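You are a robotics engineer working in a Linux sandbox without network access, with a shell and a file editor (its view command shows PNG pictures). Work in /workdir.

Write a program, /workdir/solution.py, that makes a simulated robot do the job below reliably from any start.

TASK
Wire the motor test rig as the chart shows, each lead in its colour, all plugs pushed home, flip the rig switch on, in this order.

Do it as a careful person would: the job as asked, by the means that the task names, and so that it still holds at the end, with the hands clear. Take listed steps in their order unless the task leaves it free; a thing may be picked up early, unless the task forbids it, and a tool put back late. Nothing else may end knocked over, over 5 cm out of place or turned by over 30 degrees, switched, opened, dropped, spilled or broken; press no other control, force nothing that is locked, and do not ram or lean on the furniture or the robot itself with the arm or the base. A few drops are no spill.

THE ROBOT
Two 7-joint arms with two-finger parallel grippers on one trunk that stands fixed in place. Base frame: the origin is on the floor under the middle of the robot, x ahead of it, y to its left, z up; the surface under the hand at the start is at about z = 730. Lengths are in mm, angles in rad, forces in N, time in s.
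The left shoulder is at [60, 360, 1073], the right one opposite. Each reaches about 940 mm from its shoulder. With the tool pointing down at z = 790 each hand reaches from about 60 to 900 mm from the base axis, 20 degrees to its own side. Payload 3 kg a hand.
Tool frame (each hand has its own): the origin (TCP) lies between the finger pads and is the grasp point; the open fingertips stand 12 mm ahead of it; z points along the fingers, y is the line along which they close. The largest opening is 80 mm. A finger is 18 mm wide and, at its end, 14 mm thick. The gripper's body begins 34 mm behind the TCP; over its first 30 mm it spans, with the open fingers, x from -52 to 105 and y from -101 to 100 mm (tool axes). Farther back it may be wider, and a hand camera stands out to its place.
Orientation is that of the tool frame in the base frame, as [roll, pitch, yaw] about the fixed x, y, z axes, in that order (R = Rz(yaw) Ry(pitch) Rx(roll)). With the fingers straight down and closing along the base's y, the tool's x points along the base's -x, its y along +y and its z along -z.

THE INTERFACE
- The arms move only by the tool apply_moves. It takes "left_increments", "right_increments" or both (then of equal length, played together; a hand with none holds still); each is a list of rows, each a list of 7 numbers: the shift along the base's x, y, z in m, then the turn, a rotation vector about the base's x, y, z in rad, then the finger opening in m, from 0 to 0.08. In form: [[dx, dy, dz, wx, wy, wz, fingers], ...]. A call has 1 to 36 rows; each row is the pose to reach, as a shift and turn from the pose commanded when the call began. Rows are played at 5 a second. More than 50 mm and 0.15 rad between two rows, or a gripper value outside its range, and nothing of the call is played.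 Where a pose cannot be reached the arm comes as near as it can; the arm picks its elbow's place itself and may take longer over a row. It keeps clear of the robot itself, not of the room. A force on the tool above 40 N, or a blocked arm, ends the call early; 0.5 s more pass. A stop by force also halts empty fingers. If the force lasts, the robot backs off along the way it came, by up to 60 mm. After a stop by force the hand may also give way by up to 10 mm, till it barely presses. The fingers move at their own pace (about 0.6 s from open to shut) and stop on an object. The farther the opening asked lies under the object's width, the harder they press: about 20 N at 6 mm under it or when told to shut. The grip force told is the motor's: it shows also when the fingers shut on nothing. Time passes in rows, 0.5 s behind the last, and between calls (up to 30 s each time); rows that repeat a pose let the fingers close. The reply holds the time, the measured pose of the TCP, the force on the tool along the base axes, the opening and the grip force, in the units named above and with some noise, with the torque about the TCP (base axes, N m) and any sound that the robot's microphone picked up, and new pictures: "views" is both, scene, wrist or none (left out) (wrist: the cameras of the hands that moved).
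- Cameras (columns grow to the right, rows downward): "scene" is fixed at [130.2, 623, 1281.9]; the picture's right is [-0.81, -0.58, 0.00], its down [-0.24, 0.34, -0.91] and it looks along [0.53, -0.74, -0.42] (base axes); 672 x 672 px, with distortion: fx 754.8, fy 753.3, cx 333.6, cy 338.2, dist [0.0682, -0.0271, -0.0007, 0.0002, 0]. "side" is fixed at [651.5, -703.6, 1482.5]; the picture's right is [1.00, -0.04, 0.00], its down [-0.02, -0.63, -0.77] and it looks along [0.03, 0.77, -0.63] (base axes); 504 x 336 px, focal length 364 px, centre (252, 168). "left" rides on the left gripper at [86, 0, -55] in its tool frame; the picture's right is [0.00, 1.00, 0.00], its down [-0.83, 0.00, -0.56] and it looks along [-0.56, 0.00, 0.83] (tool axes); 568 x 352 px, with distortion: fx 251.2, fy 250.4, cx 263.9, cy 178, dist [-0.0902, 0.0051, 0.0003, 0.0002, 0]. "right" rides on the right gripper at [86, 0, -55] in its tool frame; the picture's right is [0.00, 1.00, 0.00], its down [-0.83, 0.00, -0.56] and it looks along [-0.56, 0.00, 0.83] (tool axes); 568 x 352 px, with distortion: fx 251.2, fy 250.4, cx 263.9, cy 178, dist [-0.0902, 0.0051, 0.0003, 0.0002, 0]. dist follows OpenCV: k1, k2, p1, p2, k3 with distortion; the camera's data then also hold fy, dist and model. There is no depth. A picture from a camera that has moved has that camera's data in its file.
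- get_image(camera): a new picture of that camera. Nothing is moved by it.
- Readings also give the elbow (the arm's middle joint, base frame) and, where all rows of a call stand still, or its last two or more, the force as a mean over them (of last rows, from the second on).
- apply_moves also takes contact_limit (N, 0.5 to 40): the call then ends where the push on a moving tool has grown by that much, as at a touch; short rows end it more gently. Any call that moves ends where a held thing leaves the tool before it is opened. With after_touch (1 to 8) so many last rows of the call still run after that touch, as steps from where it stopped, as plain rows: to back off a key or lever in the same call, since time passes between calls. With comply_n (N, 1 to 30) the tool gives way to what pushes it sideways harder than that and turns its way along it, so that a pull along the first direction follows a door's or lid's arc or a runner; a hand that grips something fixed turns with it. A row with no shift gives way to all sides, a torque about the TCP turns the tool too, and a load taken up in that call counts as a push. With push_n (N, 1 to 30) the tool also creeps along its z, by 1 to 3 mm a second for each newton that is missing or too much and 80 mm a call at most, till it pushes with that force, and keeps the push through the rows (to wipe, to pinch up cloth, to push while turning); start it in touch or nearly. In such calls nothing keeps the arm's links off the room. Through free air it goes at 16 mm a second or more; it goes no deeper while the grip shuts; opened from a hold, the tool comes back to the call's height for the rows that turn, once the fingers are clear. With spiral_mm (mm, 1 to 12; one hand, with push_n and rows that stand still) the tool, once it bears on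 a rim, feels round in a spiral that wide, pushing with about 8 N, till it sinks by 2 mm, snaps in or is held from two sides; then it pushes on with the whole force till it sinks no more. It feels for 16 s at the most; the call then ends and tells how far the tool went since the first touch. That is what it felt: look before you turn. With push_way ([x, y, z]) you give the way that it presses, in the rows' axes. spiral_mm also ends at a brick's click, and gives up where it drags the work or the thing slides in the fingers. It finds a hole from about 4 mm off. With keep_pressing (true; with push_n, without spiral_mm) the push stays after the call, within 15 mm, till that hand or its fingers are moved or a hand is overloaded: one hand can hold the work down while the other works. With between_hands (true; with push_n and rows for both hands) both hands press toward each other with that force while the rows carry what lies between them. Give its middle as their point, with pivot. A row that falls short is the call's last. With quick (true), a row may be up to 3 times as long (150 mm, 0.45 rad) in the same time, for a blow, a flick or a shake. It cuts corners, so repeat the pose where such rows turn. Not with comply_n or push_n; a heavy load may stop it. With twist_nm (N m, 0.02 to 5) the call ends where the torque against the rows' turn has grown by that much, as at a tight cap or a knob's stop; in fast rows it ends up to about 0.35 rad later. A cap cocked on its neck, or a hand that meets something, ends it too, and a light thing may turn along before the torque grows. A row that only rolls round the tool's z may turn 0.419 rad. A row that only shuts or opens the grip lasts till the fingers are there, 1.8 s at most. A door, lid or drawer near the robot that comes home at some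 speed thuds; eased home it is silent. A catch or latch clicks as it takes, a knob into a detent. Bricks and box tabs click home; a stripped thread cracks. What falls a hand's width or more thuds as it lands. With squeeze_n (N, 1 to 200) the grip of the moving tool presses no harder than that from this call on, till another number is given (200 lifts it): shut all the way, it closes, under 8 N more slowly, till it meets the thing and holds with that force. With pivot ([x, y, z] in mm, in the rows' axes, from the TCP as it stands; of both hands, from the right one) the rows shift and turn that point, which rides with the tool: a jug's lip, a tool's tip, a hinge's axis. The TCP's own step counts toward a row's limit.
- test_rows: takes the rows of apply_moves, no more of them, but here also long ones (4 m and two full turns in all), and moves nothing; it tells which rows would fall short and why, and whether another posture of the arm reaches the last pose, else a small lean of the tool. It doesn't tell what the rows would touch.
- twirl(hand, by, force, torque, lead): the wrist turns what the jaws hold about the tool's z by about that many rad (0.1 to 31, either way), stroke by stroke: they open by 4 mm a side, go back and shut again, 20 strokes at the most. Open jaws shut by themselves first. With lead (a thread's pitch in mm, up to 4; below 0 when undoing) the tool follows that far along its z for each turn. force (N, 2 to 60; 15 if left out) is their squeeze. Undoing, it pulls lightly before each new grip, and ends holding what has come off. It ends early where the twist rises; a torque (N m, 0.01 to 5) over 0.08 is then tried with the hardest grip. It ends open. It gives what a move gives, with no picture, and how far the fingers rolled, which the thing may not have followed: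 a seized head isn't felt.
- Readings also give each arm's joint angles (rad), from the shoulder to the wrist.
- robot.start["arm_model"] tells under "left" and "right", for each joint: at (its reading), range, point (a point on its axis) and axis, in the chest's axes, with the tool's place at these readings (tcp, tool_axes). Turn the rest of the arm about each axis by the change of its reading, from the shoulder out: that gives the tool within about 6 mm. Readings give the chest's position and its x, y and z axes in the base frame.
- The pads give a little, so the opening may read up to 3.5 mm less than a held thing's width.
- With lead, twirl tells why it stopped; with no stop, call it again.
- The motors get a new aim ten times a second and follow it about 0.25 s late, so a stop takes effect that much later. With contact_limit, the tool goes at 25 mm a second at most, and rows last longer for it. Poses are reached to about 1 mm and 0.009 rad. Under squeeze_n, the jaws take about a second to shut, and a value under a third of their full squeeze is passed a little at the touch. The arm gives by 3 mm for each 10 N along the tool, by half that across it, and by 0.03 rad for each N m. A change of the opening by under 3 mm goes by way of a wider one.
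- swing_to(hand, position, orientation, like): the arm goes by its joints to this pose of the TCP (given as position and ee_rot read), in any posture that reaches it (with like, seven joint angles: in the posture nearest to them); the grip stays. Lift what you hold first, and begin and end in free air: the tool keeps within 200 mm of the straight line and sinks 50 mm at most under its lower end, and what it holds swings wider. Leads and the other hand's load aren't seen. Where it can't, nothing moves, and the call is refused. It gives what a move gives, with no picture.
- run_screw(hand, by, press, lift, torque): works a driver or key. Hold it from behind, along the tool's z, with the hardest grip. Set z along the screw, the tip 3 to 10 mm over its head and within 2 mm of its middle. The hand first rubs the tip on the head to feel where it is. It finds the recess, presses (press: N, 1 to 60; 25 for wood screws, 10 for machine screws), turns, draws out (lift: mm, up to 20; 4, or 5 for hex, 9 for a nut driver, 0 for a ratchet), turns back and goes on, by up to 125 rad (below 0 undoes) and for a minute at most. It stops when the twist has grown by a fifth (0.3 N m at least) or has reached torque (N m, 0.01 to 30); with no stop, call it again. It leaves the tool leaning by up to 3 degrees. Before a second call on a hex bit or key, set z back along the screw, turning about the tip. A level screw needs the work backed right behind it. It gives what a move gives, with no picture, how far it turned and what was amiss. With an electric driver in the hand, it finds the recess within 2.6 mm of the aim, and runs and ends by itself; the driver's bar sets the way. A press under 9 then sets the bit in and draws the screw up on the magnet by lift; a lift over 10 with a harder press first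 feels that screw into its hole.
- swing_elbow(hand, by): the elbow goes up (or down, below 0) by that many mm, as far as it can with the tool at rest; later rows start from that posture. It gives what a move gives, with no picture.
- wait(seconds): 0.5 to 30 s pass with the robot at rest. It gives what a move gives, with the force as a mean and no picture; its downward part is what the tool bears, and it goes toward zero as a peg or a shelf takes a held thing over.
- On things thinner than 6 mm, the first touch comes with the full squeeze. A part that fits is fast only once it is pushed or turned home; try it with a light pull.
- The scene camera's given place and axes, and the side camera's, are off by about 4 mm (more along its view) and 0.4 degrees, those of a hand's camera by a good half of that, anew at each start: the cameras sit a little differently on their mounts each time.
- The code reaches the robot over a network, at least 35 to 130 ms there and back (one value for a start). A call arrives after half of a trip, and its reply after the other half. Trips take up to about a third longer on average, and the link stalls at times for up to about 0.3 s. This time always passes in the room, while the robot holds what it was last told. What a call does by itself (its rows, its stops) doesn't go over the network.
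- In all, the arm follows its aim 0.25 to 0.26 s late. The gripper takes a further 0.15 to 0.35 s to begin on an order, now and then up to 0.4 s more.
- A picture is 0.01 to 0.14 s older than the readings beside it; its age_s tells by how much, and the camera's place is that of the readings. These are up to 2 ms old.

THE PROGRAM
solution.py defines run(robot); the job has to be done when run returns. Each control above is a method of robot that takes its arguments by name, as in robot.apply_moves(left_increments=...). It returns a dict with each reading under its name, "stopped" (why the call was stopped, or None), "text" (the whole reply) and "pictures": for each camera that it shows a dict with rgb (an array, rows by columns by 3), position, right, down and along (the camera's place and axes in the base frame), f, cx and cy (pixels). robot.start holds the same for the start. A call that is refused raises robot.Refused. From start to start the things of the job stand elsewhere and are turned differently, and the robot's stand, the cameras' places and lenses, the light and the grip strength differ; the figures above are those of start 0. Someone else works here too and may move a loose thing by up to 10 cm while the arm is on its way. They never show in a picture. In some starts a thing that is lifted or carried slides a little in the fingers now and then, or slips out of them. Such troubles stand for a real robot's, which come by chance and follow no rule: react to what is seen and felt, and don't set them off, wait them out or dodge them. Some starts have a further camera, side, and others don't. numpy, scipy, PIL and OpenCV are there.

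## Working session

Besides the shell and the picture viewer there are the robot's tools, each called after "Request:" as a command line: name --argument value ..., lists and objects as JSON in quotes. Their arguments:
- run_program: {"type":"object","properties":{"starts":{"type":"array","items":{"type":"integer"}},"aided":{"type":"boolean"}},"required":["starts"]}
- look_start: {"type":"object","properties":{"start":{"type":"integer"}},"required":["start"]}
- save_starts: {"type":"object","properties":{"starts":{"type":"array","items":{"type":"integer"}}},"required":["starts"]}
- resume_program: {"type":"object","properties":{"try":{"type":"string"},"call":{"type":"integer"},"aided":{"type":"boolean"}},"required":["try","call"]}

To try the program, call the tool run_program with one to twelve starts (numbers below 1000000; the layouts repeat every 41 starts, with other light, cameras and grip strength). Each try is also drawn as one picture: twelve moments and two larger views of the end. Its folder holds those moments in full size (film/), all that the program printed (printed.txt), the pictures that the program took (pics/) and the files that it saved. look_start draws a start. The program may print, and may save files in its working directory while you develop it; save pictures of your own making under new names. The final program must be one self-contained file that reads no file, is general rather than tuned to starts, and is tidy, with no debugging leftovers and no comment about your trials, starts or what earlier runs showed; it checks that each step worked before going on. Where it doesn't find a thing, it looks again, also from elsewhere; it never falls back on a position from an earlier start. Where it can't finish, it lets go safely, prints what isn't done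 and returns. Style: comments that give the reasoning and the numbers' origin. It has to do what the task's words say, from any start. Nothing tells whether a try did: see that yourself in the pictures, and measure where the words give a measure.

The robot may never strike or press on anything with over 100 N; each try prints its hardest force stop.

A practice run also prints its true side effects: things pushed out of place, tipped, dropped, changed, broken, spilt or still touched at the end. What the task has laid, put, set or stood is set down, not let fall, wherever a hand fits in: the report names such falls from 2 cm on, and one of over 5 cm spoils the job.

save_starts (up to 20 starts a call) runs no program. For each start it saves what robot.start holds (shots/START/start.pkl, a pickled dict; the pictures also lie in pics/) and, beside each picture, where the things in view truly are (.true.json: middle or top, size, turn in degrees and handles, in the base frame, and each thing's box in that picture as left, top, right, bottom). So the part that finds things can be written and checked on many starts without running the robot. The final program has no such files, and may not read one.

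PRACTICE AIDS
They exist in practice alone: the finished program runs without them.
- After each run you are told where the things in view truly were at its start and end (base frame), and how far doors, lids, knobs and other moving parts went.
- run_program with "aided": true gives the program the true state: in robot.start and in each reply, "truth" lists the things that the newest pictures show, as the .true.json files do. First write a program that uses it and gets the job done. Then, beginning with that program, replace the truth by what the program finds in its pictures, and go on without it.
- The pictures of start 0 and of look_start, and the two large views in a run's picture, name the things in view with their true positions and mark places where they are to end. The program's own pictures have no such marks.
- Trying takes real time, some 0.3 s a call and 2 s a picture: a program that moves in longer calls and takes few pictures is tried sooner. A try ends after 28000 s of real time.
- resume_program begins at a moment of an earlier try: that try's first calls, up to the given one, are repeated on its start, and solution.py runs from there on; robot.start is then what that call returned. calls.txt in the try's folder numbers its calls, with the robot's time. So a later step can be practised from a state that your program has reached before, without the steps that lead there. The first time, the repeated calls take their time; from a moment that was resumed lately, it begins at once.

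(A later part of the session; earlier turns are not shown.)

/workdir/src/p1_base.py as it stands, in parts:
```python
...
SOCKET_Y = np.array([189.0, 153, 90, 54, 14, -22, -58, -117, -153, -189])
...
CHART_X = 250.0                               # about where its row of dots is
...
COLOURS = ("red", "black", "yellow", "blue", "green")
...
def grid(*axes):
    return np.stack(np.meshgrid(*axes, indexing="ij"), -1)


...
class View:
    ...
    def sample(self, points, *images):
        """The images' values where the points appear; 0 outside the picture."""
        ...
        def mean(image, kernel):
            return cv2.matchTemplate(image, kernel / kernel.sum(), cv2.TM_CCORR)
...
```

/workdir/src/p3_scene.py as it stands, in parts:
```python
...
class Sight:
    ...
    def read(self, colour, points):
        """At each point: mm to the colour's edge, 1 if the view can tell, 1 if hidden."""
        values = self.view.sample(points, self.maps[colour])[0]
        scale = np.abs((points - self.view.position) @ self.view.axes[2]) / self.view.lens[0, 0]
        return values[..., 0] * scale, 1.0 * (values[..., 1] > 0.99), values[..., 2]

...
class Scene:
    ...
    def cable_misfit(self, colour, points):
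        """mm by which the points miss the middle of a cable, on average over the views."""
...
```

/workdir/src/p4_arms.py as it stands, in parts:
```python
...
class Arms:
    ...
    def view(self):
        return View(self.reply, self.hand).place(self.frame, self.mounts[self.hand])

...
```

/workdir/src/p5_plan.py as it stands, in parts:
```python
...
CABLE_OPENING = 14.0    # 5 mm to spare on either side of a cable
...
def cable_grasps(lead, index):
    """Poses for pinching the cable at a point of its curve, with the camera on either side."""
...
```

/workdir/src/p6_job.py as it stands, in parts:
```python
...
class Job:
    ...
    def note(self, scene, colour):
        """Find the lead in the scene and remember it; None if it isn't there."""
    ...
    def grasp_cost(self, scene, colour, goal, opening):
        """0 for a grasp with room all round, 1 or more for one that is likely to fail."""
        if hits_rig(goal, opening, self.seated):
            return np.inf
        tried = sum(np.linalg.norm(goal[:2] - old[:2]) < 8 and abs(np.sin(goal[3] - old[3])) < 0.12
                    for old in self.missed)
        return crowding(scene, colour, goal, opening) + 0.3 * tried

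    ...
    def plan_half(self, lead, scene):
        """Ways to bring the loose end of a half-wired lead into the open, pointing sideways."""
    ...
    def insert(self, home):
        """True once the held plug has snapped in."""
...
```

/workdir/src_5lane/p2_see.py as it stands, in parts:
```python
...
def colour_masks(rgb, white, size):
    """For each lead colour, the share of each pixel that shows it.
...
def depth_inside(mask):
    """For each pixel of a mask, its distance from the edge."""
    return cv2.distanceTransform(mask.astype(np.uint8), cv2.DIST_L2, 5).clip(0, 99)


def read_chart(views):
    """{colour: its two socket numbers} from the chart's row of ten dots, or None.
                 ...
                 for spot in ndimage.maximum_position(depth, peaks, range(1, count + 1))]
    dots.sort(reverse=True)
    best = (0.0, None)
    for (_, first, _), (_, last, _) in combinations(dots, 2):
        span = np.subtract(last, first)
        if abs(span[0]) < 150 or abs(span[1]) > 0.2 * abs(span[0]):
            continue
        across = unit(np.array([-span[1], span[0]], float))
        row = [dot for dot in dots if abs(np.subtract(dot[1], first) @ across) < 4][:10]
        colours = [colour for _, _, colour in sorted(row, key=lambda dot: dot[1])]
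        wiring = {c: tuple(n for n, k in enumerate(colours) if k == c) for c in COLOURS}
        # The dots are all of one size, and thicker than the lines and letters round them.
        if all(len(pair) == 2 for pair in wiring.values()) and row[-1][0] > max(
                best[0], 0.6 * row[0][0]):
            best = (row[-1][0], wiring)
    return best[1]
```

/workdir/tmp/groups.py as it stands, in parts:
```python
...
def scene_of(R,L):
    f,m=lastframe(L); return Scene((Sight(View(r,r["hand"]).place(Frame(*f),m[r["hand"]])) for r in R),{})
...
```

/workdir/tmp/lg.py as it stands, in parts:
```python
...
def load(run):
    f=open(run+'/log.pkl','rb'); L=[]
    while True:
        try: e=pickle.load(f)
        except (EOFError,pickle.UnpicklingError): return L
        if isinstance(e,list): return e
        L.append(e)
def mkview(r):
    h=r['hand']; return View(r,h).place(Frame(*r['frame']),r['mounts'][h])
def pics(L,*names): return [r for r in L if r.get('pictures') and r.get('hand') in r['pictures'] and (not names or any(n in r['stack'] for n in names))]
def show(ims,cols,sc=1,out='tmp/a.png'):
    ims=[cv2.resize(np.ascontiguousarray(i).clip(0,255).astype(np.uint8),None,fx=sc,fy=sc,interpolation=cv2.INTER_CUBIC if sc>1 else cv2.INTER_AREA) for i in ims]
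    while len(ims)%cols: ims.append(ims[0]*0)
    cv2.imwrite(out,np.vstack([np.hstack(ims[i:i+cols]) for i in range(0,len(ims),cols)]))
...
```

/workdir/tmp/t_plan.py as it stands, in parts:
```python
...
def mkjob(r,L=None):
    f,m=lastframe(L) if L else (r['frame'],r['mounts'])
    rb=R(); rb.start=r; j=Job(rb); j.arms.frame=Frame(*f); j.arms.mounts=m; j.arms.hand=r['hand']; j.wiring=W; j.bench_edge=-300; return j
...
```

View /workdir/tmp/a.png

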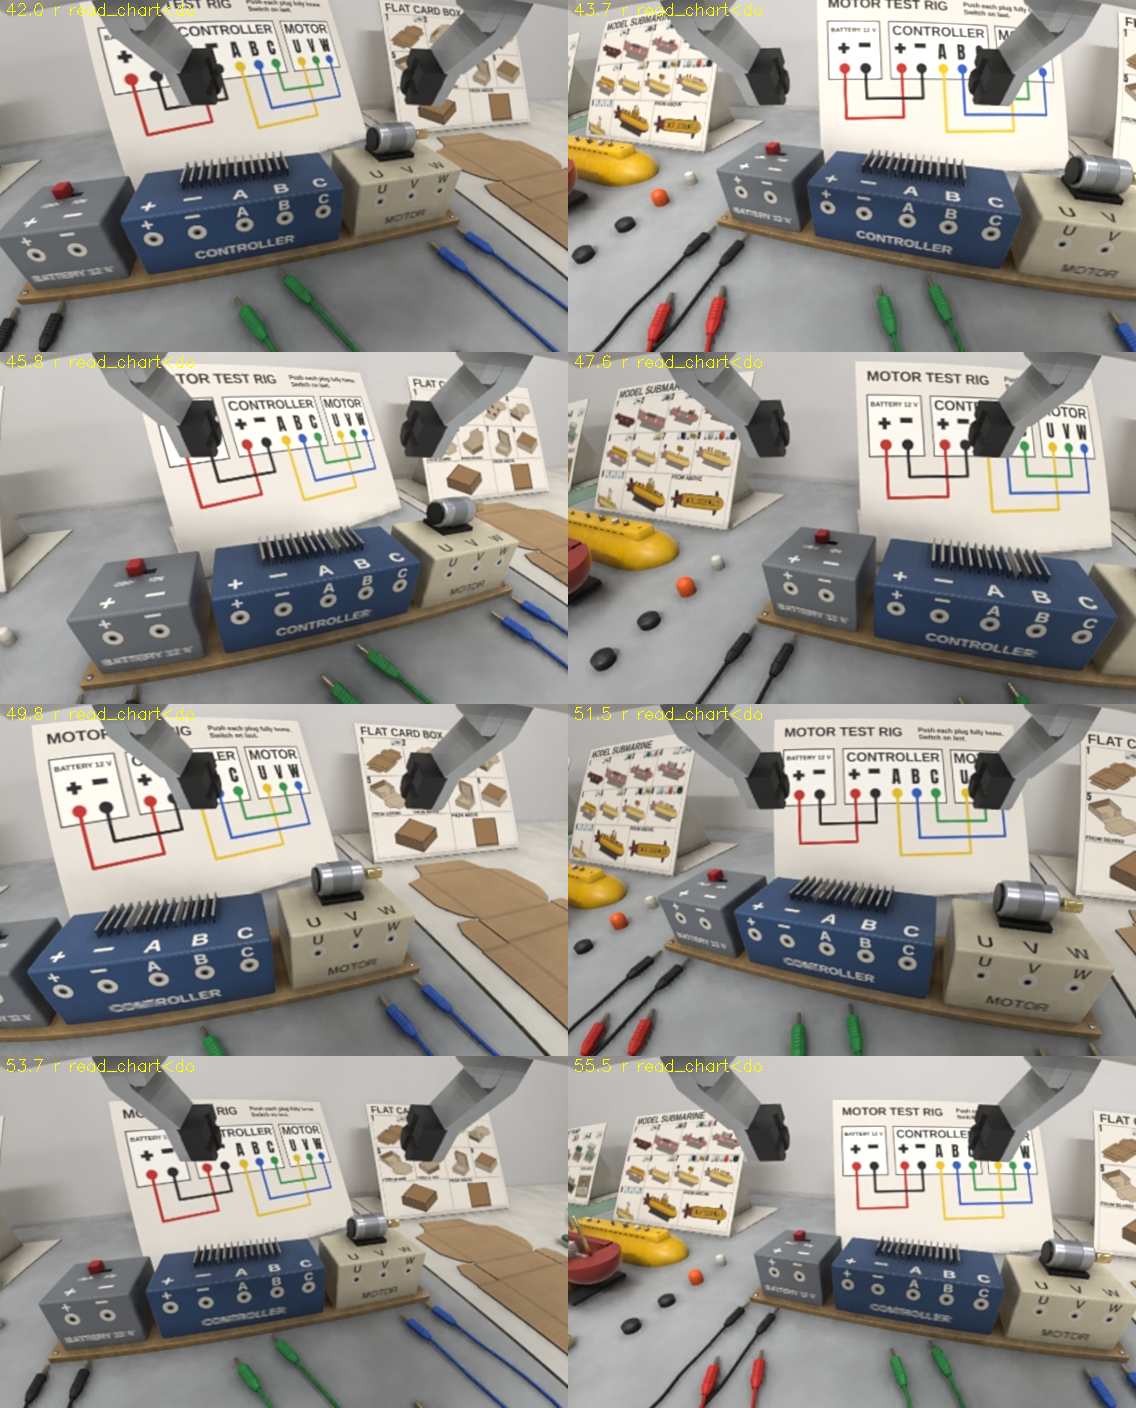

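```bash
cd /workdir && cat > tmp/t_chart.py <<'E'
import sys; sys.path.insert(0,'tmp'); sys.path.insert(0,'src')
from lg import *
from p2_see import *
import p2_see
L=load(sys.argv[1]); R=pics(L,'read_chart'); ims=[]
for k in range(0,len(R),2):
    views=[mkview(r) for r in R[k:k+2]]
    print(read_chart(views), [v.position.round() for v in views])
    plane = grid([CHART_X], np.arange(330, -330, -1.0), np.arange(70, 280, 1.0))[0]
    samples = [view.sample(plane, view.rgb, view.clear) for view in views]
    weight = sum(clear for _, clear in samples)
    rgb = sum(rgb * clear[..., None] for rgb, clear in samples) / np.maximum(weight, 1e-3)[..., None]
    seen = weight > 0.5
    paper = np.median(rgb[230:430][seen[230:430]], axis=0)
    print(' paper',paper)
    im=np.ascontiguousarray(rgb.transpose(1,0,2)[::-1,:,::-1]).clip(0,255).astype(np.uint8)
    dots=[]
    for colour, mask in colour_masks(np.where(seen[..., None], rgb, paper), paper, 25).items():
        depth = cv2.GaussianBlur(depth_inside(mask > 0.4), (0, 0), 1.0)
        peaks, count = ndimage.label((depth == ndimage.maximum_filter(depth, 15)) & (depth > 3.5))
        dots += [(depth[spot], spot, colour) for spot in ndimage.maximum_position(depth, peaks, range(1, count + 1))]
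    for d,s,c in sorted(dots,key=lambda d:d[1]):
        if 100<s[0]<560: print('   ',c,tuple(map(int,s)),round(float(d),1),end=';')
        cv2.circle(im,(int(s[0]),209-int(s[1])),2,(255,0,255),-1)
    print()
    ims.append(im)
show(ims,1,1.6)
E
python tmp/t_chart.py runs/015_start49
```

```text
None [array([-172.,    4.,  202.]), array([-174.,    3.,  201.])]
 paper [238.8 231.3 220.9]
    red (172, 76) 7.0;    black (173, 108) 4.2;    black (210, 77) 7.1;    black (266, 109) 4.0;    red (269, 80) 6.1;    black (300, 81) 6.0;    black (327, 112) 3.5;    yellow (334, 82) 5.7;    blue (362, 83) 5.5;    green (389, 85) 4.7;    yellow (431, 86) 4.7;    green (455, 87) 4.1;    black (470, 110) 5.0;    blue (478, 88) 4.2;
None [array([-153.,   75.,  212.]), array([-154.,   73.,  211.])]
 paper [240.8 233.3 222.2]
    black (176, 108) 4.1;    red (179, 74) 7.1;    black (214, 76) 7.2;    black (263, 110) 3.8;    red (270, 79) 6.0;    black (299, 81) 5.9;    black (324, 105) 3.9;    yellow (331, 82) 5.4;    blue (358, 84) 5.1;    green (383, 85) 4.4;    yellow (422, 88) 4.1;    green (445, 89) 3.7;    black (455, 115) 4.4;    blue (466, 90) 3.8;
None [array([-154.,  -66.,  213.]), array([-154.,  -67.,  210.])]
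 paper [229.  221.8 211.2]
    red (164, 74) 7.2;    black (167, 107) 4.5;    black (203, 76) 7.3;    black (266, 109) 4.0;    red (267, 79) 6.8;    black (301, 81) 6.7;    black (333, 112) 4.0;    yellow (336, 82) 6.2;    blue (366, 84) 5.9;    green (395, 85) 5.3;    yellow (439, 88) 5.0;    green (464, 89) 4.3;    black (482, 111) 5.0;    blue (488, 90) 4.6;
None [array([-222.,    4.,  230.]), array([-225.,    3.,  231.])]
 paper [231.2 224.  213.7]
    black (173, 106) 4.6;    red (174, 73) 7.0;    black (210, 76) 7.1;    black (265, 110) 4.0;    red (269, 79) 6.2;    black (300, 81) 6.3;    black (328, 113) 3.5;    yellow (333, 83) 5.7;    blue (362, 84) 5.5;    green (390, 86) 4.8;    yellow (432, 88) 4.4;    green (457, 90) 4.1;    black (472, 116) 5.5;    blue (481, 91) 4.2;
```

View /workdir/tmp/a.png

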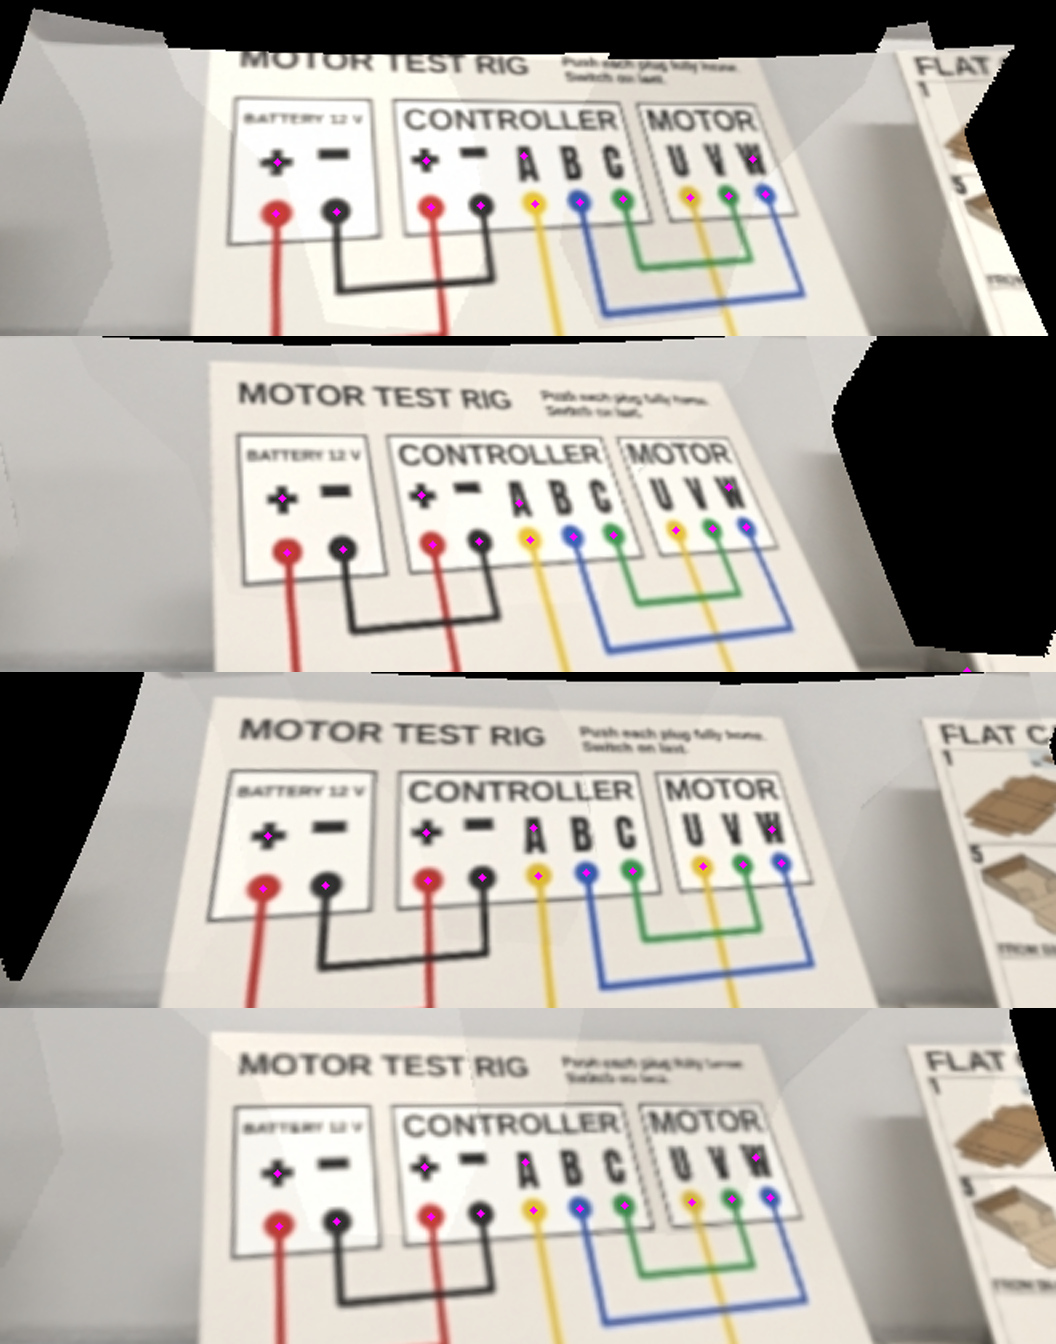

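```bash
cd /workdir && python - <<'E'
s=open('src/p2_see.py').read()
old=s[s.index("        row = [dot for dot in dots if abs(np.subtract(dot[1], first) @ across) < 4][:10]"):]
new='''        row = [dot for dot in dots if abs(np.subtract(dot[1], first) @ across) < 4][:10]
        _, spots, colours = zip(*sorted(row, key=lambda dot: dot[1]))
        wiring = {c: tuple(n for n, k in enumerate(colours) if k == c) for c in COLOURS}
        # The dots are thicker than the lines and letters round them.
        if all(len(pair) == 2 for pair in wiring.values()) and row[-1][0] > best[0]:
            # They are spaced like the sockets, at a scale that drifts if the chart stands askew.
            scale = np.diff(np.array(spots)[:, 0]) / -np.diff(SOCKET_Y)
            if (np.abs(np.diff(scale)) < 0.25 * scale[1:]).all():
                best = (row[-1][0], wiring)
    return best[1]
'''
s=s.replace(old,new).replace("(depth > 3.5))","(depth > 2.8))")
open('src/p2_see.py','w').write(s)
E
cat > tmp/t_charts.py <<'E'
import sys,glob; sys.path.insert(0,'tmp'); sys.path.insert(0,'src')
from lg import *
from p2_see import *
from multiprocessing import Pool
T={'red':(0,2),'black':(1,3),'yellow':(4,7),'blue':(5,9),'green':(6,8)}
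def one(run):
    f=open(run+'/log.pkl','rb'); R=[]
    for n in range(40):
        try: e=pickle.load(f)
        except Exception: break
        if isinstance(e,list): return run,None
        if e.get('pictures') and 'read_chart' in e['stack']: R.append(e)
    out=[]
    for k in range(0,len(R)-1,2):
        t=time.time(); w=read_chart([mkview(r) for r in R[k:k+2]]); out.append(('ok' if w==T else w, round(time.time()-t,1)))
    return run,out
with Pool(4) as p:
    for r,o in p.map(one,sorted(g[:-8] for g in glob.glob('runs/*/log.pkl'))):
        if o: print(r[5:],o,end=' | ')
E
nproc; python tmp/t_charts.py
```

```text
2
012_start13 [('ok', 0.3)] | 012_start25 [('ok', 0.2)] | 012_start3 [('ok', 0.4)] | 012_start38 [('ok', 0.1)] | 013_start12 [('ok', 0.4)] | 013_start13 [('ok', 0.3)] | 013_start16 [('ok', 0.2)] | 013_start20 [('ok', 0.4)] | 013_start22 [('ok', 0.3)] | 013_start27 [('ok', 0.3)] | 013_start31 [('ok', 0.2)] | 013_start38 [('ok', 0.3)] | 015_start41 [('ok', 0.2)] | 015_start42 [('ok', 0.2)] | 015_start43 [('ok', 0.3)] | 015_start44 [('ok', 0.3)] | 015_start45 [('ok', 0.2)] | 015_start46 [('ok', 0.3)] | 015_start47 [('ok', 0.3)] | 015_start48 [('ok', 0.2)] | 015_start49 [('ok', 0.1), ('ok', 0.1), ('ok', 0.1), ('ok', 0.1)] | 015_start50 [('ok', 0.2)] | 015_start51 [('ok', 0.2)] | 015_start52 [('ok', 0.2)] | 
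```

```bash
cd /workdir && grep -v "held" runs/015_start44/dev.txt | cut -c1-200 | head -90
```

```text
bench 730.5 [720.14455811 -18.92404376 730.06130411] -300.0
  note red ([0.18, 0.27, 0.92], [[44.3, 305.3, 6.0, -0.4], [21.4, 265.2, 5.8, -0.5]], [-119.0, 322.0, 2.0])
  note black ([0.22, 0.25, 1.02], [[-144.1, 113.5, 5.2, 0.4], [-125.0, 71.6, 5.0, 0.4]], [-280.0, 27.0, 2.0])
  note yellow ([0.16, 0.19, 0.84], [[-136.8, -104.8, 5.5, -0.1], [-134.2, -59.0, 5.5, -0.1]], [-291.0, -71.0, 3.0])
  note blue ([0.08, 0.09, 0.96], [[-161.5, -158.8, 5.5, 0.1], [-158.1, -204.6, 5.5, 0.1]], [-315.0, -192.0, 2.0])
  note green ([0.08, 0.09, 1.15], [[-112.4, 32.1, 5.5, 0.1], [-105.6, -13.1, 5.5, 0.2]], [-267.0, -15.0, 4.0])
    red  [0.57, 2.46] 0.0
    black  [1.07] 0.0
    yellow  [0.74] 0.0
    blue  [0.74, 2.58] 0.0
    green  [0.58] 0.0
79.0 move red left 0.57 30 [-116.4  326.    12.7    0.9    0. ] 1 [-280.   250.    14.7   -1.6    0. ]
  take [-1.3  0.1  0.  -0.   0. ] 2.8
  note red ([0.09, 0.1, 1.0], [[-132.5, 204.0, 5.5, 0.2], [-123.6, 271.9, 5.8, 0.2]], [-279.0, 259.0, 2.0])
167.0 wire red 2 left 0.3 0.0 0.15
  take [ 0.2 -0.7 -1.  -0.  -0. ] 10.4
  in [-0.9 -0.4  0.1  0.  -0. ] 0.16
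  note red ([0.11, 0.15, 1.06], [[-121.8, 263.8, 5.8, 1.4]], [-170.0, 107.0, 6.0])
209.8 wire red 0 left 0.25 0.0 0
  take [-0.3 -0.1 -0.9 -0.  -0. ] 10.9
  in [-0.9 -0.  -0.  -0.  -0. ] 0.2
  note red ([0.15, 0.15, 1.0], [], [-149.0, 147.0, 4.0])
  note black ([0.23, 0.24, 1.02], [[-144.3, 113.5, 5.5, 0.4], [-124.8, 71.8, 4.8, 0.4]], [-280.0, 27.0, 2.0])
  note yellow ([0.13, 0.16, 0.82], [[-136.9, -104.8, 5.5, -0.1], [-134.2, -59.0, 5.5, -0.1]], [-291.0, -71.0, 2.0])
  note blue ([0.09, 0.1, 0.93], [[-161.5, -158.8, 5.5, 0.1], [-158.4, -204.6, 5.5, 0.1]], [-315.0, -192.0, 2.0])
  note green ([0.08, 0.08, 1.14], [[-112.1, 32.1, 5.5, 0.2], [-105.4, -13.3, 5.5, 0.1]], [-266.0, -14.0, 2.0])
    black  [0.69] 0.0
    yellow  [0.71] 0.0
    blue  [0.68, 2.57] 0.0
    green  [0.46] 0.0
277.9 move green right 0.46 31 [-265.7  -14.3   12.7    1.7    0. ] 1 [-225.  -260.    14.7    1.6    0. ]
  take [-0.1  0.2  0.  -0.  -0. ] 3.1
  note green ([0.1, 0.14, 1.31], [[-70.2, -227.2, 5.5, 0.0], [-71.5, -295.5, 5.5, 0.0]], [-226.0, -261.0, 2.0])
355.0 wire green 6 right 0.18 0.0 0
  take [-0.9  1.1  0.3 -0.  -0. ] 10.2
  in [ 0.4 -0.2 -0.3  0.  -0. ] 0.17
  note green ([0.09, 0.15, 1.37], [[-112.6, -228.5, 6.0, -1.0]], [-172.0, -72.0, 10.0])
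396.6 wire green 8 right 0.39 0.0 0.3
  take [-0.8  1.1 -0.2  0.  -0. ] 10.2
  in [-2.  -0.1 -0.9  0.  -0. ] 0.31
  note red ([0.15, 0.15, 0.98], [], [-149.0, 147.0, 4.0])
  note black ([0.22, 0.23, 1.02], [[-144.2, 113.6, 5.5, 0.4], [-125.1, 71.6, 5.0, 0.4]], [-281.0, 29.0, 2.0])
  note yellow ([0.14, 0.16, 0.84], [[-136.8, -104.8, 5.5, -0.1], [-134.2, -58.8, 5.5, -0.1]], [-291.0, -71.0, 3.0])
  note blue ([0.06, 0.07, 0.91], [[-158.4, -204.6, 5.5, 0.1], [-161.5, -158.8, 5.5, 0.1]], [-315.0, -191.0, 2.0])
  note green ([0.15, 0.15, 1.25], [], [-158.0, -103.0, 7.0])
    black  [0.62] 0.0
    yellow  [0.69] 0.0
    blue  [0.78, 2.84] 0.0
460.6 move black left 0.62 29 [-282.9   38.4   12.7    4.7    0. ] 3 [-280.   260.    14.7   -1.6    0. ]
  take [-0.6  0.3 -0.1  0.  -0. ] 2.9
  note black ([0.13, 0.15, 1.04], [[-135.0, 300.8, 5.5, 0.0], [-118.6, 253.9, 5.5, 0.2]], [-280.0, 248.0, 2.0])
530.9 wire black 3 left 0.22 0.0 0
  take [-0.   0.1 -0.2 -0.   0. ] 10.2
  in [ 0.1 -0.3  0.3  0.  -0. ] 0.08
  note black ([0.21, 0.15, 1.17], [[-153.9, 241.0, 5.5, 1.5]], [-169.0, 72.0, 5.0])
574.0 wire black 1 left 0.33 0.0 0
  take [-0.1 -0.4 -0.1  0.   0. ] 10.5
  in [ 0.   0.1 -0.2  0.  -0. ] 0.17
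  note red ([0.15, 0.15, 1.02], [], [-149.0, 147.0, 3.0])
  note black ([0.15, 0.15, 1.25], [], [-156.0, 98.0, 11.0])
  note yellow ([0.15, 0.19, 0.9], [[-137.0, -104.8, 5.5, -0.1], [-134.2, -58.8, 5.5, -0.1]], [-290.0, -71.0, 3.0])
  note blue ([0.08, 0.09, 0.92], [[-161.2, -158.8, 5.5, 0.1], [-158.2, -204.5, 5.8, 0.1]], [-315.0, -192.0, 2.0])
  note green ([0.15, 0.15, 1.26], [], [-157.0, -105.0, 10.0])
    yellow  [0.61] 0.0
    blue  [0.67, 1.63] 0.0
641.5 move yellow right 0.61 30 [-289.6  -71.    12.7    1.5    0. ] 3 [-225.  -260.    14.7    1.6    0. ]
  take [ 0.6 -0.3 -0.2  0.  -0. ] 2.7
  note yellow ([0.13, 0.15, 0.84], [[-77.5, -301.2, 5.8, 0.0], [-75.5, -224.8, 5.8, 0.0]], [-227.0, -260.0, 2.0])
707.7 wire yellow 4 right 0.28 0.0 0.15
  take [ 0.6  0.3 -0.7 -0.  -0. ] 10.4
  in [-0.2  0.2 -0.7 -0.  -0. ] 0.18
  note yellow ([0.14, 0.15, 0.96], [[-124.4, -212.8, 7.0, -1.3]], [-151.0, -48.0, 7.0])
  no plan yellow [np.float64(2.62), np.float64(2.89)]
  note yellow ([0.15, 0.15, 0.85], [[-124.4, -212.8, 5.8, -1.3]], [-152.0, -48.0, 7.0])
  note yellow ([0.16, 0.15, 0.85], [[-124.7, -212.6, 6.8, -1.3]], [-151.0, -48.0, 7.0])
  no plan yellow [np.float64(2.13), np.float64(2.45)]
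  note yellow ([0.15, 0.15, 0.83], [[-124.4, -213.1, 6.0, -1.3]], [-152.0, -48.0, 6.0])
  note yellow ([0.16, 0.15, 0.85], [[-124.2, -213.0, 5.8, -1.3]], [-151.0, -48.0, 6.0])
  no plan yellow [np.float64(2.18), np.float64(2.35)]
  note yellow ([0.15, 0.15, 0.84], [[-124.5, -212.8, 5.8, -1.3]], [-151.0, -48.0, 8.0])
  note yellow ([0.15, 0.15, 0.86], [[-124.5, -213.0, 6.1, -1.4]], [-152.0, -48.0, 5.0])
  no plan yellow [np.float64(2.15), np.float64(2.61)]
  note yellow ([0.15, 0.15, 0.83], [[-124.4, -212.8, 6.0, -1.4]], [-151.0, -48.0, 8.0])
  note yellow ([0.15, 0.15, 0.84], [[-124.7, -213.1, 6.5, -1.3]], [-152.0, -49.0, 6.0])
  no plan yellow [np.float64(2.13), np.float64(2.39)]
  note yellow ([0.15, 0.15, 0.83], [[-124.4, -212.8, 6.2, -1.3]], [-151.0, -48.0, 6.0])
  note yellow ([0.15, 0.15, 0.84], [[-124.4, -212.7, 6.3, -1.3]], [-151.0, -48.0, 6.0])
  no plan yellow [np.float64(2.13), np.float64(2.45)]
  note yellow ([0.16, 0.15, 0.81], [[-124.4, -213.0, 6.0, -1.3]], [-152.0, -48.0, 6.0])
  note yellow ([0.15, 0.15, 0.85], [[-124.6, -212.9, 6.5, -1.3]], [-151.0, -48.0, 8.0])
```

```bash
cd /workdir && python tmp/lg.py runs/015_start44 find 2 1.0 t740,770; cat tmp/groups.py tmp/t_plan.py | head -70
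```

```text
import sys; sys.path.insert(0,'tmp')
from lg import *
from p6_job import *
def groups(L):
    """[(kind, [replies])] consecutive look_down pictures"""
    G=[]; last=None
    for r in L:
        if 'look_down' not in r['stack']:
            last=None; continue
        if not (r.get('pictures') and r['hand'] in r['pictures']): continue
        kind='survey' if ('survey' in r['stack'] or 'measure_bench' in r['stack']) else 'find'
        if last!=kind or (kind=='find' and len(G[-1][1])==3) or (kind=='survey' and 'look_over_bench' in r['stack'] and sum('look_over_bench' in q['stack'] for q in G[-1][1])==7): G.append((kind,[]))
        G[-1][1].append(r); last=kind
    return G
def alltruth(R,c):
    out=[]
    for r in R:
        for p in true_plugs(r,c):
            if all(np.linalg.norm(p[:3]-q[:3])>3 for q in out): out.append(p)
    return out
def lastframe(L): return L[-1]['frame'],L[-1]['mounts']
def scene_of(R,L):
    f,m=lastframe(L); return Scene((Sight(View(r,r["hand"]).place(Frame(*f),m[r["hand"]])) for r in R),{})
if __name__=='__main__':
    for spec in sys.argv[1:]:
        run,t,cs=spec.split(':'); L=load('runs/'+run)
        kind,R=min(groups(L),key=lambda g:abs(g[1][-1]['t']-float(t)))
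        sc=scene_of(R,L)
        for c in cs.split(','):
            T=alltruth(R,c); P=sc.plugs(c,-300)
            print(run,kind,len(R),R[-1]['t'],c,'truth',[p[:3].round().tolist() for p in T])
            print('    found',[(round(m,2),p[:4].round(1).tolist()) for m,p in P[:4]])
            for p in T:
                f=min((sc.fit_plug(c,np.r_[p[:3]-3*heading(y),y,0]) for y in (p[3],p[3]+np.pi)),key=lambda f:f[1])
                print('    from truth',round(f[1],2),f[0],'views',sum(s.read(c,f[0][None,:3])[1][0] for s in sc.sights))
            if len(P)>1: print('    trace',sc.trace(c,P[0][1],P[1][1])[1])
import sys; sys.path.insert(0,'tmp')
from groups import *
W={'red': (0, 2), 'black': (1, 3), 'yellow': (4, 7), 'blue': (5, 9), 'green': (6, 8)}
class R: pass
def mkjob(r,L=None):
    f,m=lastframe(L) if L else (r['frame'],r['mounts'])
    rb=R(); rb.start=r; j=Job(rb); j.arms.frame=Frame(*f); j.arms.mounts=m; j.arms.hand=r['hand']; j.wiring=W; j.bench_edge=-300; return j
if __name__=='__main__':
    for run in sys.argv[1:]:
        L=load('runs/'+run); Rs=(pics(L,'look_over_bench') or pics(L,'survey'))[:7]; j=mkjob(Rs[-1],L); t=time.time()
        sc=scene_of(Rs,L); sc.leads=j.leads
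        print(run)
        for c in COLOURS: j.note(sc,c)
        t1=time.time()
        O=[(*o,c) for c in j.leads for o in j.options(j.leads[c],sc)]
        cost,m,good,c=min(O,key=lambda o:o[0])
        print('  ->',c,round(cost,2),good,m and (m.hand,m.index,m.grasp,m.lift,m.path[1],m.path[-1]),'times %.1f %.1f'%(t1-t,time.time()-t1))
```

View /workdir/tmp/a.png

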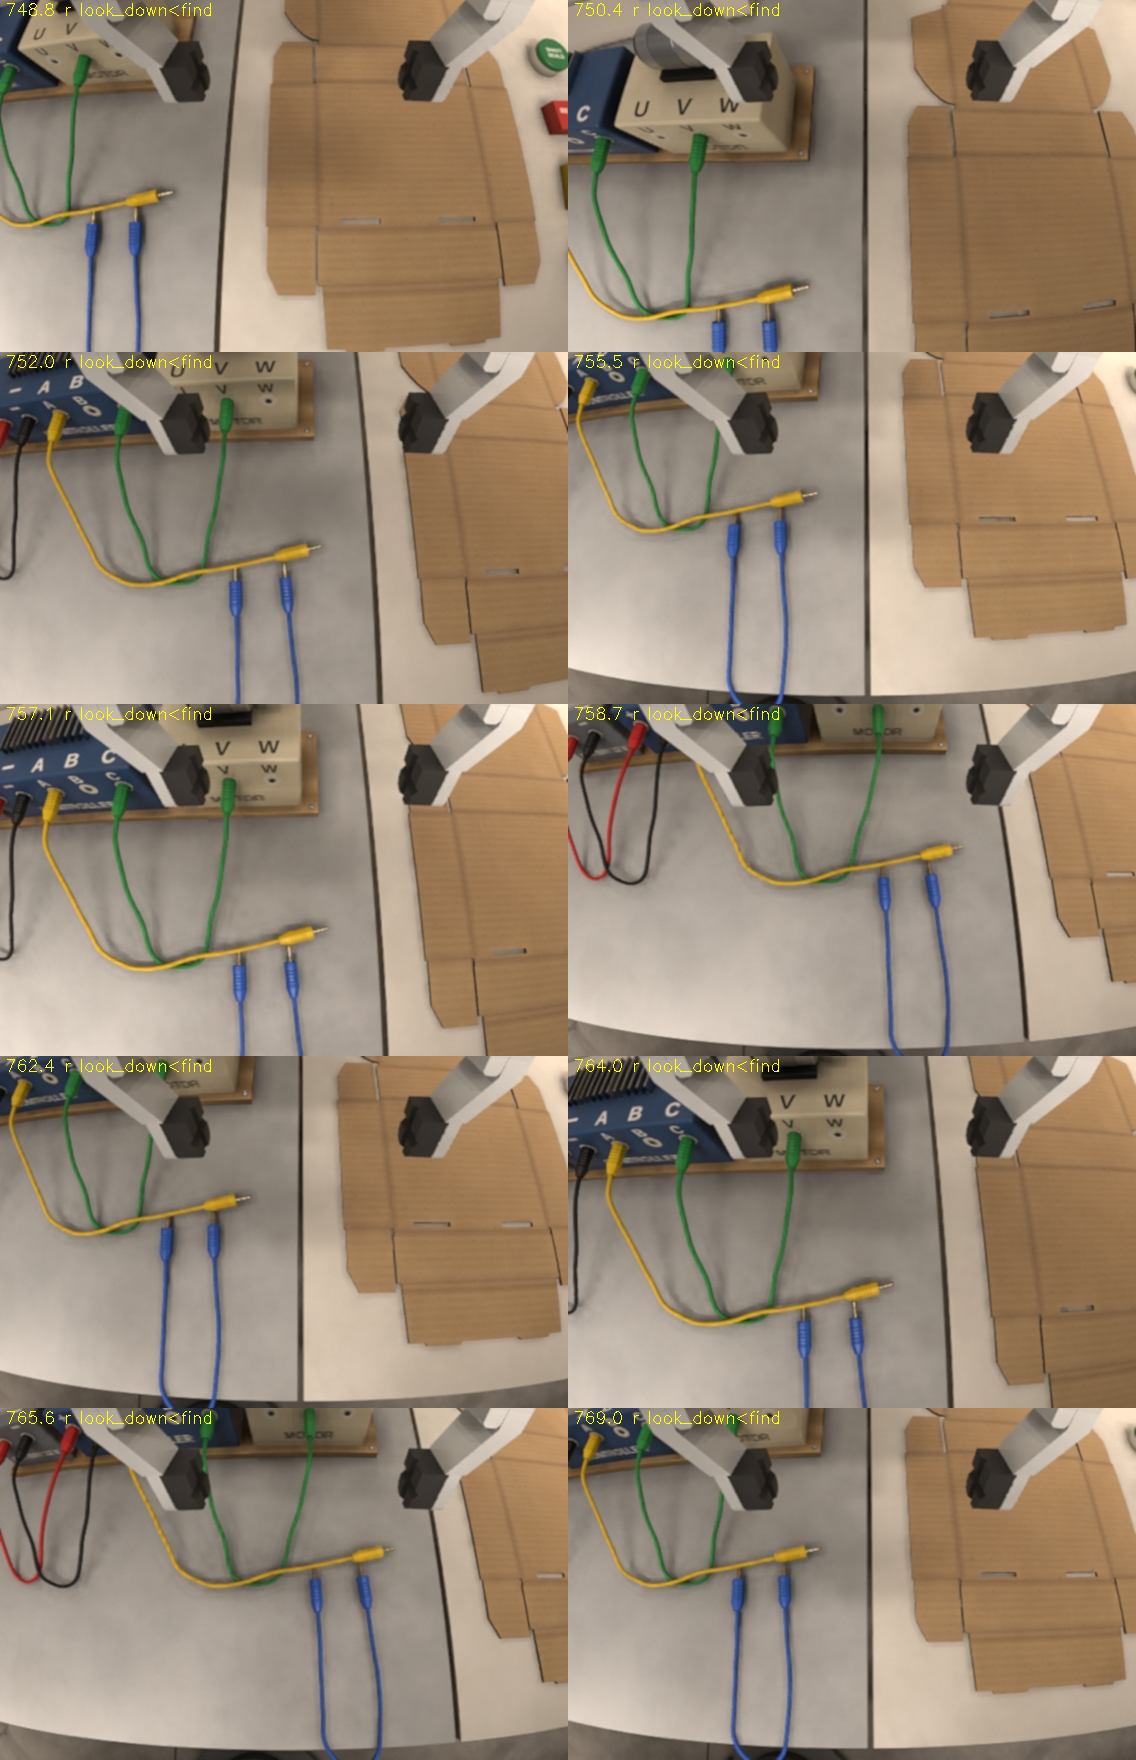

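```bash
cd /workdir && cat > tmp/t_half.py <<'E'
import sys; sys.path.insert(0,'tmp')
from t_plan import *
run,t0,t1,c=sys.argv[1:5]; seated=eval(sys.argv[5])
L=load('runs/'+run)
S=[r for r in pics(L,'look_over_bench') if r['t']<float(t0)][-10:]
F=[r for r in pics(L,'find') if float(t0)<=r['t']<=float(t1)][:3]
j=mkjob(F[-1],L); j.seated=set(seated)
sc=scene_of(S,L); sc.leads=j.leads
for k in COLOURS:
    if k!=c: j.note(sc,k)
sc=scene_of(F,L); sc.leads=j.leads
lead=j.note(sc,c)
for n in range(2,45):
    mis=sc.cable_misfit(c,lead.curve[n-1:n+2]).mean()
    G=cable_grasps(lead,n)
    print(n,lead.curve[n],round(mis,2),[round(float(j.grasp_cost(sc,c,g,CABLE_OPENING)),2) for g in G])
M=sorted(j.plan_half(lead,sc),key=lambda m:m.cost)
for m in M[:3]: print(m.cost,m.hand,m.index,m.grasp,m.path[-1])
E
python tmp/t_half.py 015_start44 745 753 yellow "[0,1,2,3,4,6,8]"
```

```text
  note red ([0.15, 0.15, 1.02], [], [-149.0, 147.0, 3.0])
  note black ([0.15, 0.15, 1.25], [], [-156.0, 98.0, 11.0])
  note blue ([0.08, 0.09, 0.92], [[-161.2, -158.8, 5.5, 0.1], [-158.2, -204.5, 5.8, 0.1]], [-315.0, -192.0, 2.0])
  note green ([0.15, 0.15, 1.26], [], [-157.0, -105.0, 10.0])
  note yellow ([0.14, 0.15, 0.96], [[-124.4, -212.8, 7.0, -1.3]], [-151.0, -48.0, 7.0])
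2 [-131.7 -184.5    8.8] 0.57 [inf, inf]
3 [-132.6 -179.6    8.4] 0.53 [inf, inf]
4 [-133.8 -174.7    8.4] 0.51 [inf, inf]
5 [-134.9 -169.8    8.5] 0.46 [inf, inf]
6 [-136.1 -165.     8.5] 0.38 [inf, inf]
7 [-137.  -160.1    9. ] 0.33 [inf, inf]
8 [-137.9 -155.2    9.5] 0.32 [inf, inf]
9 [-139.1 -150.3    9.6] 0.39 [inf, inf]
10 [-139.7 -145.4    9.6] 0.42 [inf, inf]
11 [-140.3 -140.4    9.6] 0.45 [inf, inf]
12 [-141.  -135.5    9.6] 0.52 [1.38, 1.38]
13 [-142.2 -130.6    9.7] 0.52 [1.46, 1.46]
14 [-142.8 -125.6    9.7] 0.5 [1.61, 1.61]
15 [-143.7 -120.7    9.3] 0.44 [1.66, 1.66]
16 [-144.9 -116.     8.3] 0.44 [1.53, 1.53]
17 [-146.  -111.2    7.4] 0.44 [1.64, 1.64]
18 [-147.5 -106.4    7. ] 0.41 [1.58, 1.58]
19 [-148.9 -101.7    6.6] 0.48 [1.51, 1.51]
20 [-150.4  -96.9    6.1] 0.57 [1.47, 1.47]
21 [-151.8  -92.1    5.7] 0.73 [1.58, 1.58]
22 [-153.3  -87.4    5.3] 0.76 [1.58, 1.58]
23 [-154.5  -82.5    5.3] 0.7 [1.61, 1.61]
24 [-155.1  -77.6    5.3] 0.64 [1.65, 1.65]
25 [-155.2  -72.6    5.3] 0.61 [1.66, 1.66]
26 [-155.3  -67.6    5.4] 0.64 [1.64, 1.69]
27 [-155.4  -62.6    5.4] 0.64 [1.13, 1.13]
28 [-154.5  -57.7    6.1] 0.71 [0.92, 0.92]
29 [-153.1  -52.9    6.8] 0.82 [1.08, 1.08]
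30 [-151.4  -48.2    7. ] 0.87 [inf, inf]
31 [-149.7  -43.5    7.2] 0.91 [inf, inf]
32 [-147.8  -39.     7.9] 0.93 [inf, inf]
33 [-145.3  -34.7    8.6] 0.98 [1.0, 1.0]
34 [-142.7  -30.6    9.8] 0.95 [0.84, 0.84]
35 [-139.2  -27.2   10.9] 0.96 [1.15, 1.15]
36 [-135.2  -24.8   12.7] 0.95 [1.24, 1.24]
37 [-131.   -22.8   14.5] 0.99 [1.28, 1.28]
38 [-126.7  -20.9   16.3] 0.99 [1.19, 1.19]
39 [-122.3  -19.4   18. ] 1.01 [1.19, 1.19]
40 [-117.9  -18.3   20.3] 1.03 [1.24, 1.24]
41 [-113.8  -16.6   22.5] 1.02 [1.27, 1.27]
42 [-109.6  -15.    24.7] 1.02 [1.31, 1.31]
43 [-105.4  -13.3   26.8] 1.03 [inf, 1.35]
44 [-101.2  -11.6   29. ] 1.07 [inf, 0.87]
```

```bash
cd /workdir && for s in 41 44 45 47 51; do echo "== $s"; grep -B4 -A1 "NOT IN\|jam" runs/015_start$s/dev.txt | cut -c1-170; done; cat tmp/calls.py | head -20; python tmp/calls.py runs/015_start46 128,140
```

```text
== 41
  note green ([0.09, 0.11, 1.09], [[-138.0, -208.8, 5.5, 0.0], [-115.0, -274.8, 5.5, -0.0]], [-281.0, -267.0, 2.0])
511.6 wire green 6 right 0.19 0.0 0
  take [ 0.1  0.2 -0.1  0.  -0. ] 9.8
  held [-135.231, -78.94, 80.008, -0.0, -0.47] [-3.68  0.    0.18  0.    0.16]
  NOT IN None [-134.96  -78.91   89.38   -0.     -0.3 ] None
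  note red ([0.08, 0.09, 0.97], [[-105.7, 172.8, 5.5, 0.5], [-122.8, 199.3, 5.5, 0.4]], [-257.0, 114.0, 2.0])
== 44
  note blue ([0.1, 0.15, 1.23], [[-132.6, -248.0, 5.8, -1.2]], [-151.0, -86.0, 7.0])
1577.8 wire blue 9 right 0.31 0.0 0.15
  take [-0.   0.1 -0.9 -0.   0. ] 10.4
  held [-133.427, -189.267, 82.052, 0.003, -0.495] [-1.81 -0.01  0.04  0.    0.15]
  NOT IN None [-133.58 -189.25   90.44    0.     -0.3 ] None
  note blue ([0.09, 0.15, 1.18], [[-134.3, -248.2, 6.0, -1.1]], [-151.0, -86.0, 6.0])
== 45
  note green ([0.1, 0.1, 1.13], [[-127.8, -214.8, 5.5, 0.0], [-124.8, -292.2, 5.5, -0.1]], [-281.0, -255.0, 4.0])
821.2 wire green 6 right 0.2 0.0 0
  take [-0.6  0.4 -0.7 -0.  -0. ] 10.2
  held [-135.361, -68.556, 82.148, 0.001, -0.46] [-3.02 -0.    0.37  0.    0.21]
  jam [-9.18  0.04  3.92  0.   -0.02]
  NOT IN [-1.03748445e+01 -5.80012484e+01  6.19698016e+01  0.00000000e+00
 -2.85000000e-02] [-1.956e+01 -5.796e+01  6.589e+01  0.000e+00 -4.000e-02] stopped in row 10 (right hand): it sank and bears again, or is held from two sides; the command
--
  note green ([0.09, 0.09, 1.11], [[-126.6, -217.1, 5.5, -0.1], [-133.8, -253.5, 5.8, -0.1]], [-288.0, -220.0, 2.0])
919.8 wire green 6 right 0.2 0.0 0
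  take [-1.6 -0.1 -0.9 -0.  -0. ] 10.2
  held [-136.302, -66.602, 81.547, -0.002, -0.466] [-2.01  0.    0.26  0.    0.11]
  jam [-7.13  0.02  1.58  0.01 -0.  ]
  in [-2.4  0.5 -0.3 -0.   0.1] 0.07
== 47
  note green ([0.1, 0.15, 1.16], [[-136.7, -253.8, 5.8, -1.4]], [-168.0, -87.0, 12.0])
513.0 wire green 8 right 0.3 0.0 0
  take [-0.1 -0.7 -0.2  0.   0. ] 10.1
  held [-134.908, -117.498, 80.021, -0.006, -0.471] [-0.17  0.   -0.1   0.    0.14]
  NOT IN None [-1.342e+02 -1.175e+02  8.875e+01 -1.000e-02 -3.000e-01] None
  note green ([0.09, 0.15, 1.15], [[-139.1, -254.8, 6.0, -1.3]], [-169.0, -87.0, 12.0])
--
  note yellow ([0.12, 0.15, 0.93], [[-174.7, -161.6, 6.5, -1.7]], [-168.0, 3.0, 4.0])
905.5 wire yellow 7 left 0.5 0.0 0
  take [ 0.4  0.3 -0.2 -0.   0. ] 10.1
  held [-133.358, -107.294, 82.438, 0.001, -0.469] [-1.17 -0.    0.03  0.    0.01]
  jam [-5.85 -0.01 -1.44  0.   -0.02]
  NOT IN [ -13.45314495 -116.99739522   60.89099534    0.            0.1735    ] [ -19.3  -117.     59.45    0.      0.15] stopped in row 10 (left hand): it sank and bear
  note yellow ([0.14, 0.15, 0.78], [[-174.0, -163.2, 6.5, -1.5]], [-167.0, 2.0, 6.0])
== 51
  note green ([0.1, 0.15, 1.18], [[-132.3, -259.5, 5.5, -1.4]], [-167.0, -92.0, 3.0])
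743.5 wire green 8 right 0.24 0.0 0
  take [ 0.4 -0.3 -0.8  0.  -0. ] 10.4
  LOST None 0.0
  NOT IN None [-1.3415e+02 -1.3325e+02  9.1600e+01  1.0000e-02 -3.0000e-01] None
  note green ([0.1, 0.15, 1.28], [[-110.5, -158.0, 5.6, -0.8]], [-162.0, -10.0, 10.0])
import sys; sys.path.insert(0,'tmp')
from lg import *
L=load(sys.argv[1]); lo,hi=(map(float,sys.argv[2].split(',')) if len(sys.argv)>2 else (0,1e9))
for i,r in enumerate(L):
    if 't' not in r or not lo<=r['t']<=hi: continue
    h=r['hand']; f=Frame(*r['frame']); A=Rotation.from_euler('xyz',r[h+'_ee_rot']).as_matrix()
    st='<'.join([s for s in r['stack'] if s not in('play','run','call','<listcomp>','<module>')][:3])
    rows=r['kw'].get(h+'_increments',[])
    print(i+1,r['t'],h[0],st,len(rows),f.from_base(r[h+'_position']),'%.2f %.2f'%(np.arctan2(-A[0,1],A[1,1]),np.arcsin(-A[2,0])),'g',r[h+'_grip_width'],'F',np.array(r[h+'_force']),
          (np.round(r[h+'_joint angles'],1) if len(sys.argv)>3 else ''),(r['stopped'] or '')[:70],r.get('heard',''),[l[:150] for l in r['text'].split('\n') if 'short' in l][:1] or '')
33 128.0 r move<take<move_lead 2 [-200.   194.5   27.6] 1.54 -0.00 g 14.5 F [ 0.3 -0.1  0. ]    
34 128.9 r move<trim<take 2 [-204.5  194.4   23.4] 1.54 0.01 g 14.5 F [-0.2 -1.1  0.7]    
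35 129.9 r move<trim<take 2 [-204.2  193.7   24.5] 1.54 -0.00 g 14.5 F [-0.6 -0.8 -0.5]    
36 131.1 r move<take<move_lead 3 [-203.   195.3   16.5] 1.54 -0.00 g 14.5 F [-0.2  0.3  0.2]    
37 132.6 r move<take<move_lead 5 [-203.7  194.6   13.5] 1.54 -0.00 g 14.5 F [-0.4 -0.3  0.5]    
38 133.6 r move<take<move_lead 2 [-203.7  194.5   12. ] 1.54 -0.00 g 14.5 F [-0.5  0.   2.1]    
39 134.5 r hold<take<move_lead 3 [-204.   194.1   12. ] 1.54 -0.00 g 1.9 F [-0.9  0.2  2.3]  stopped in row 1 (right hand): the force on the tool passed its limit   
```

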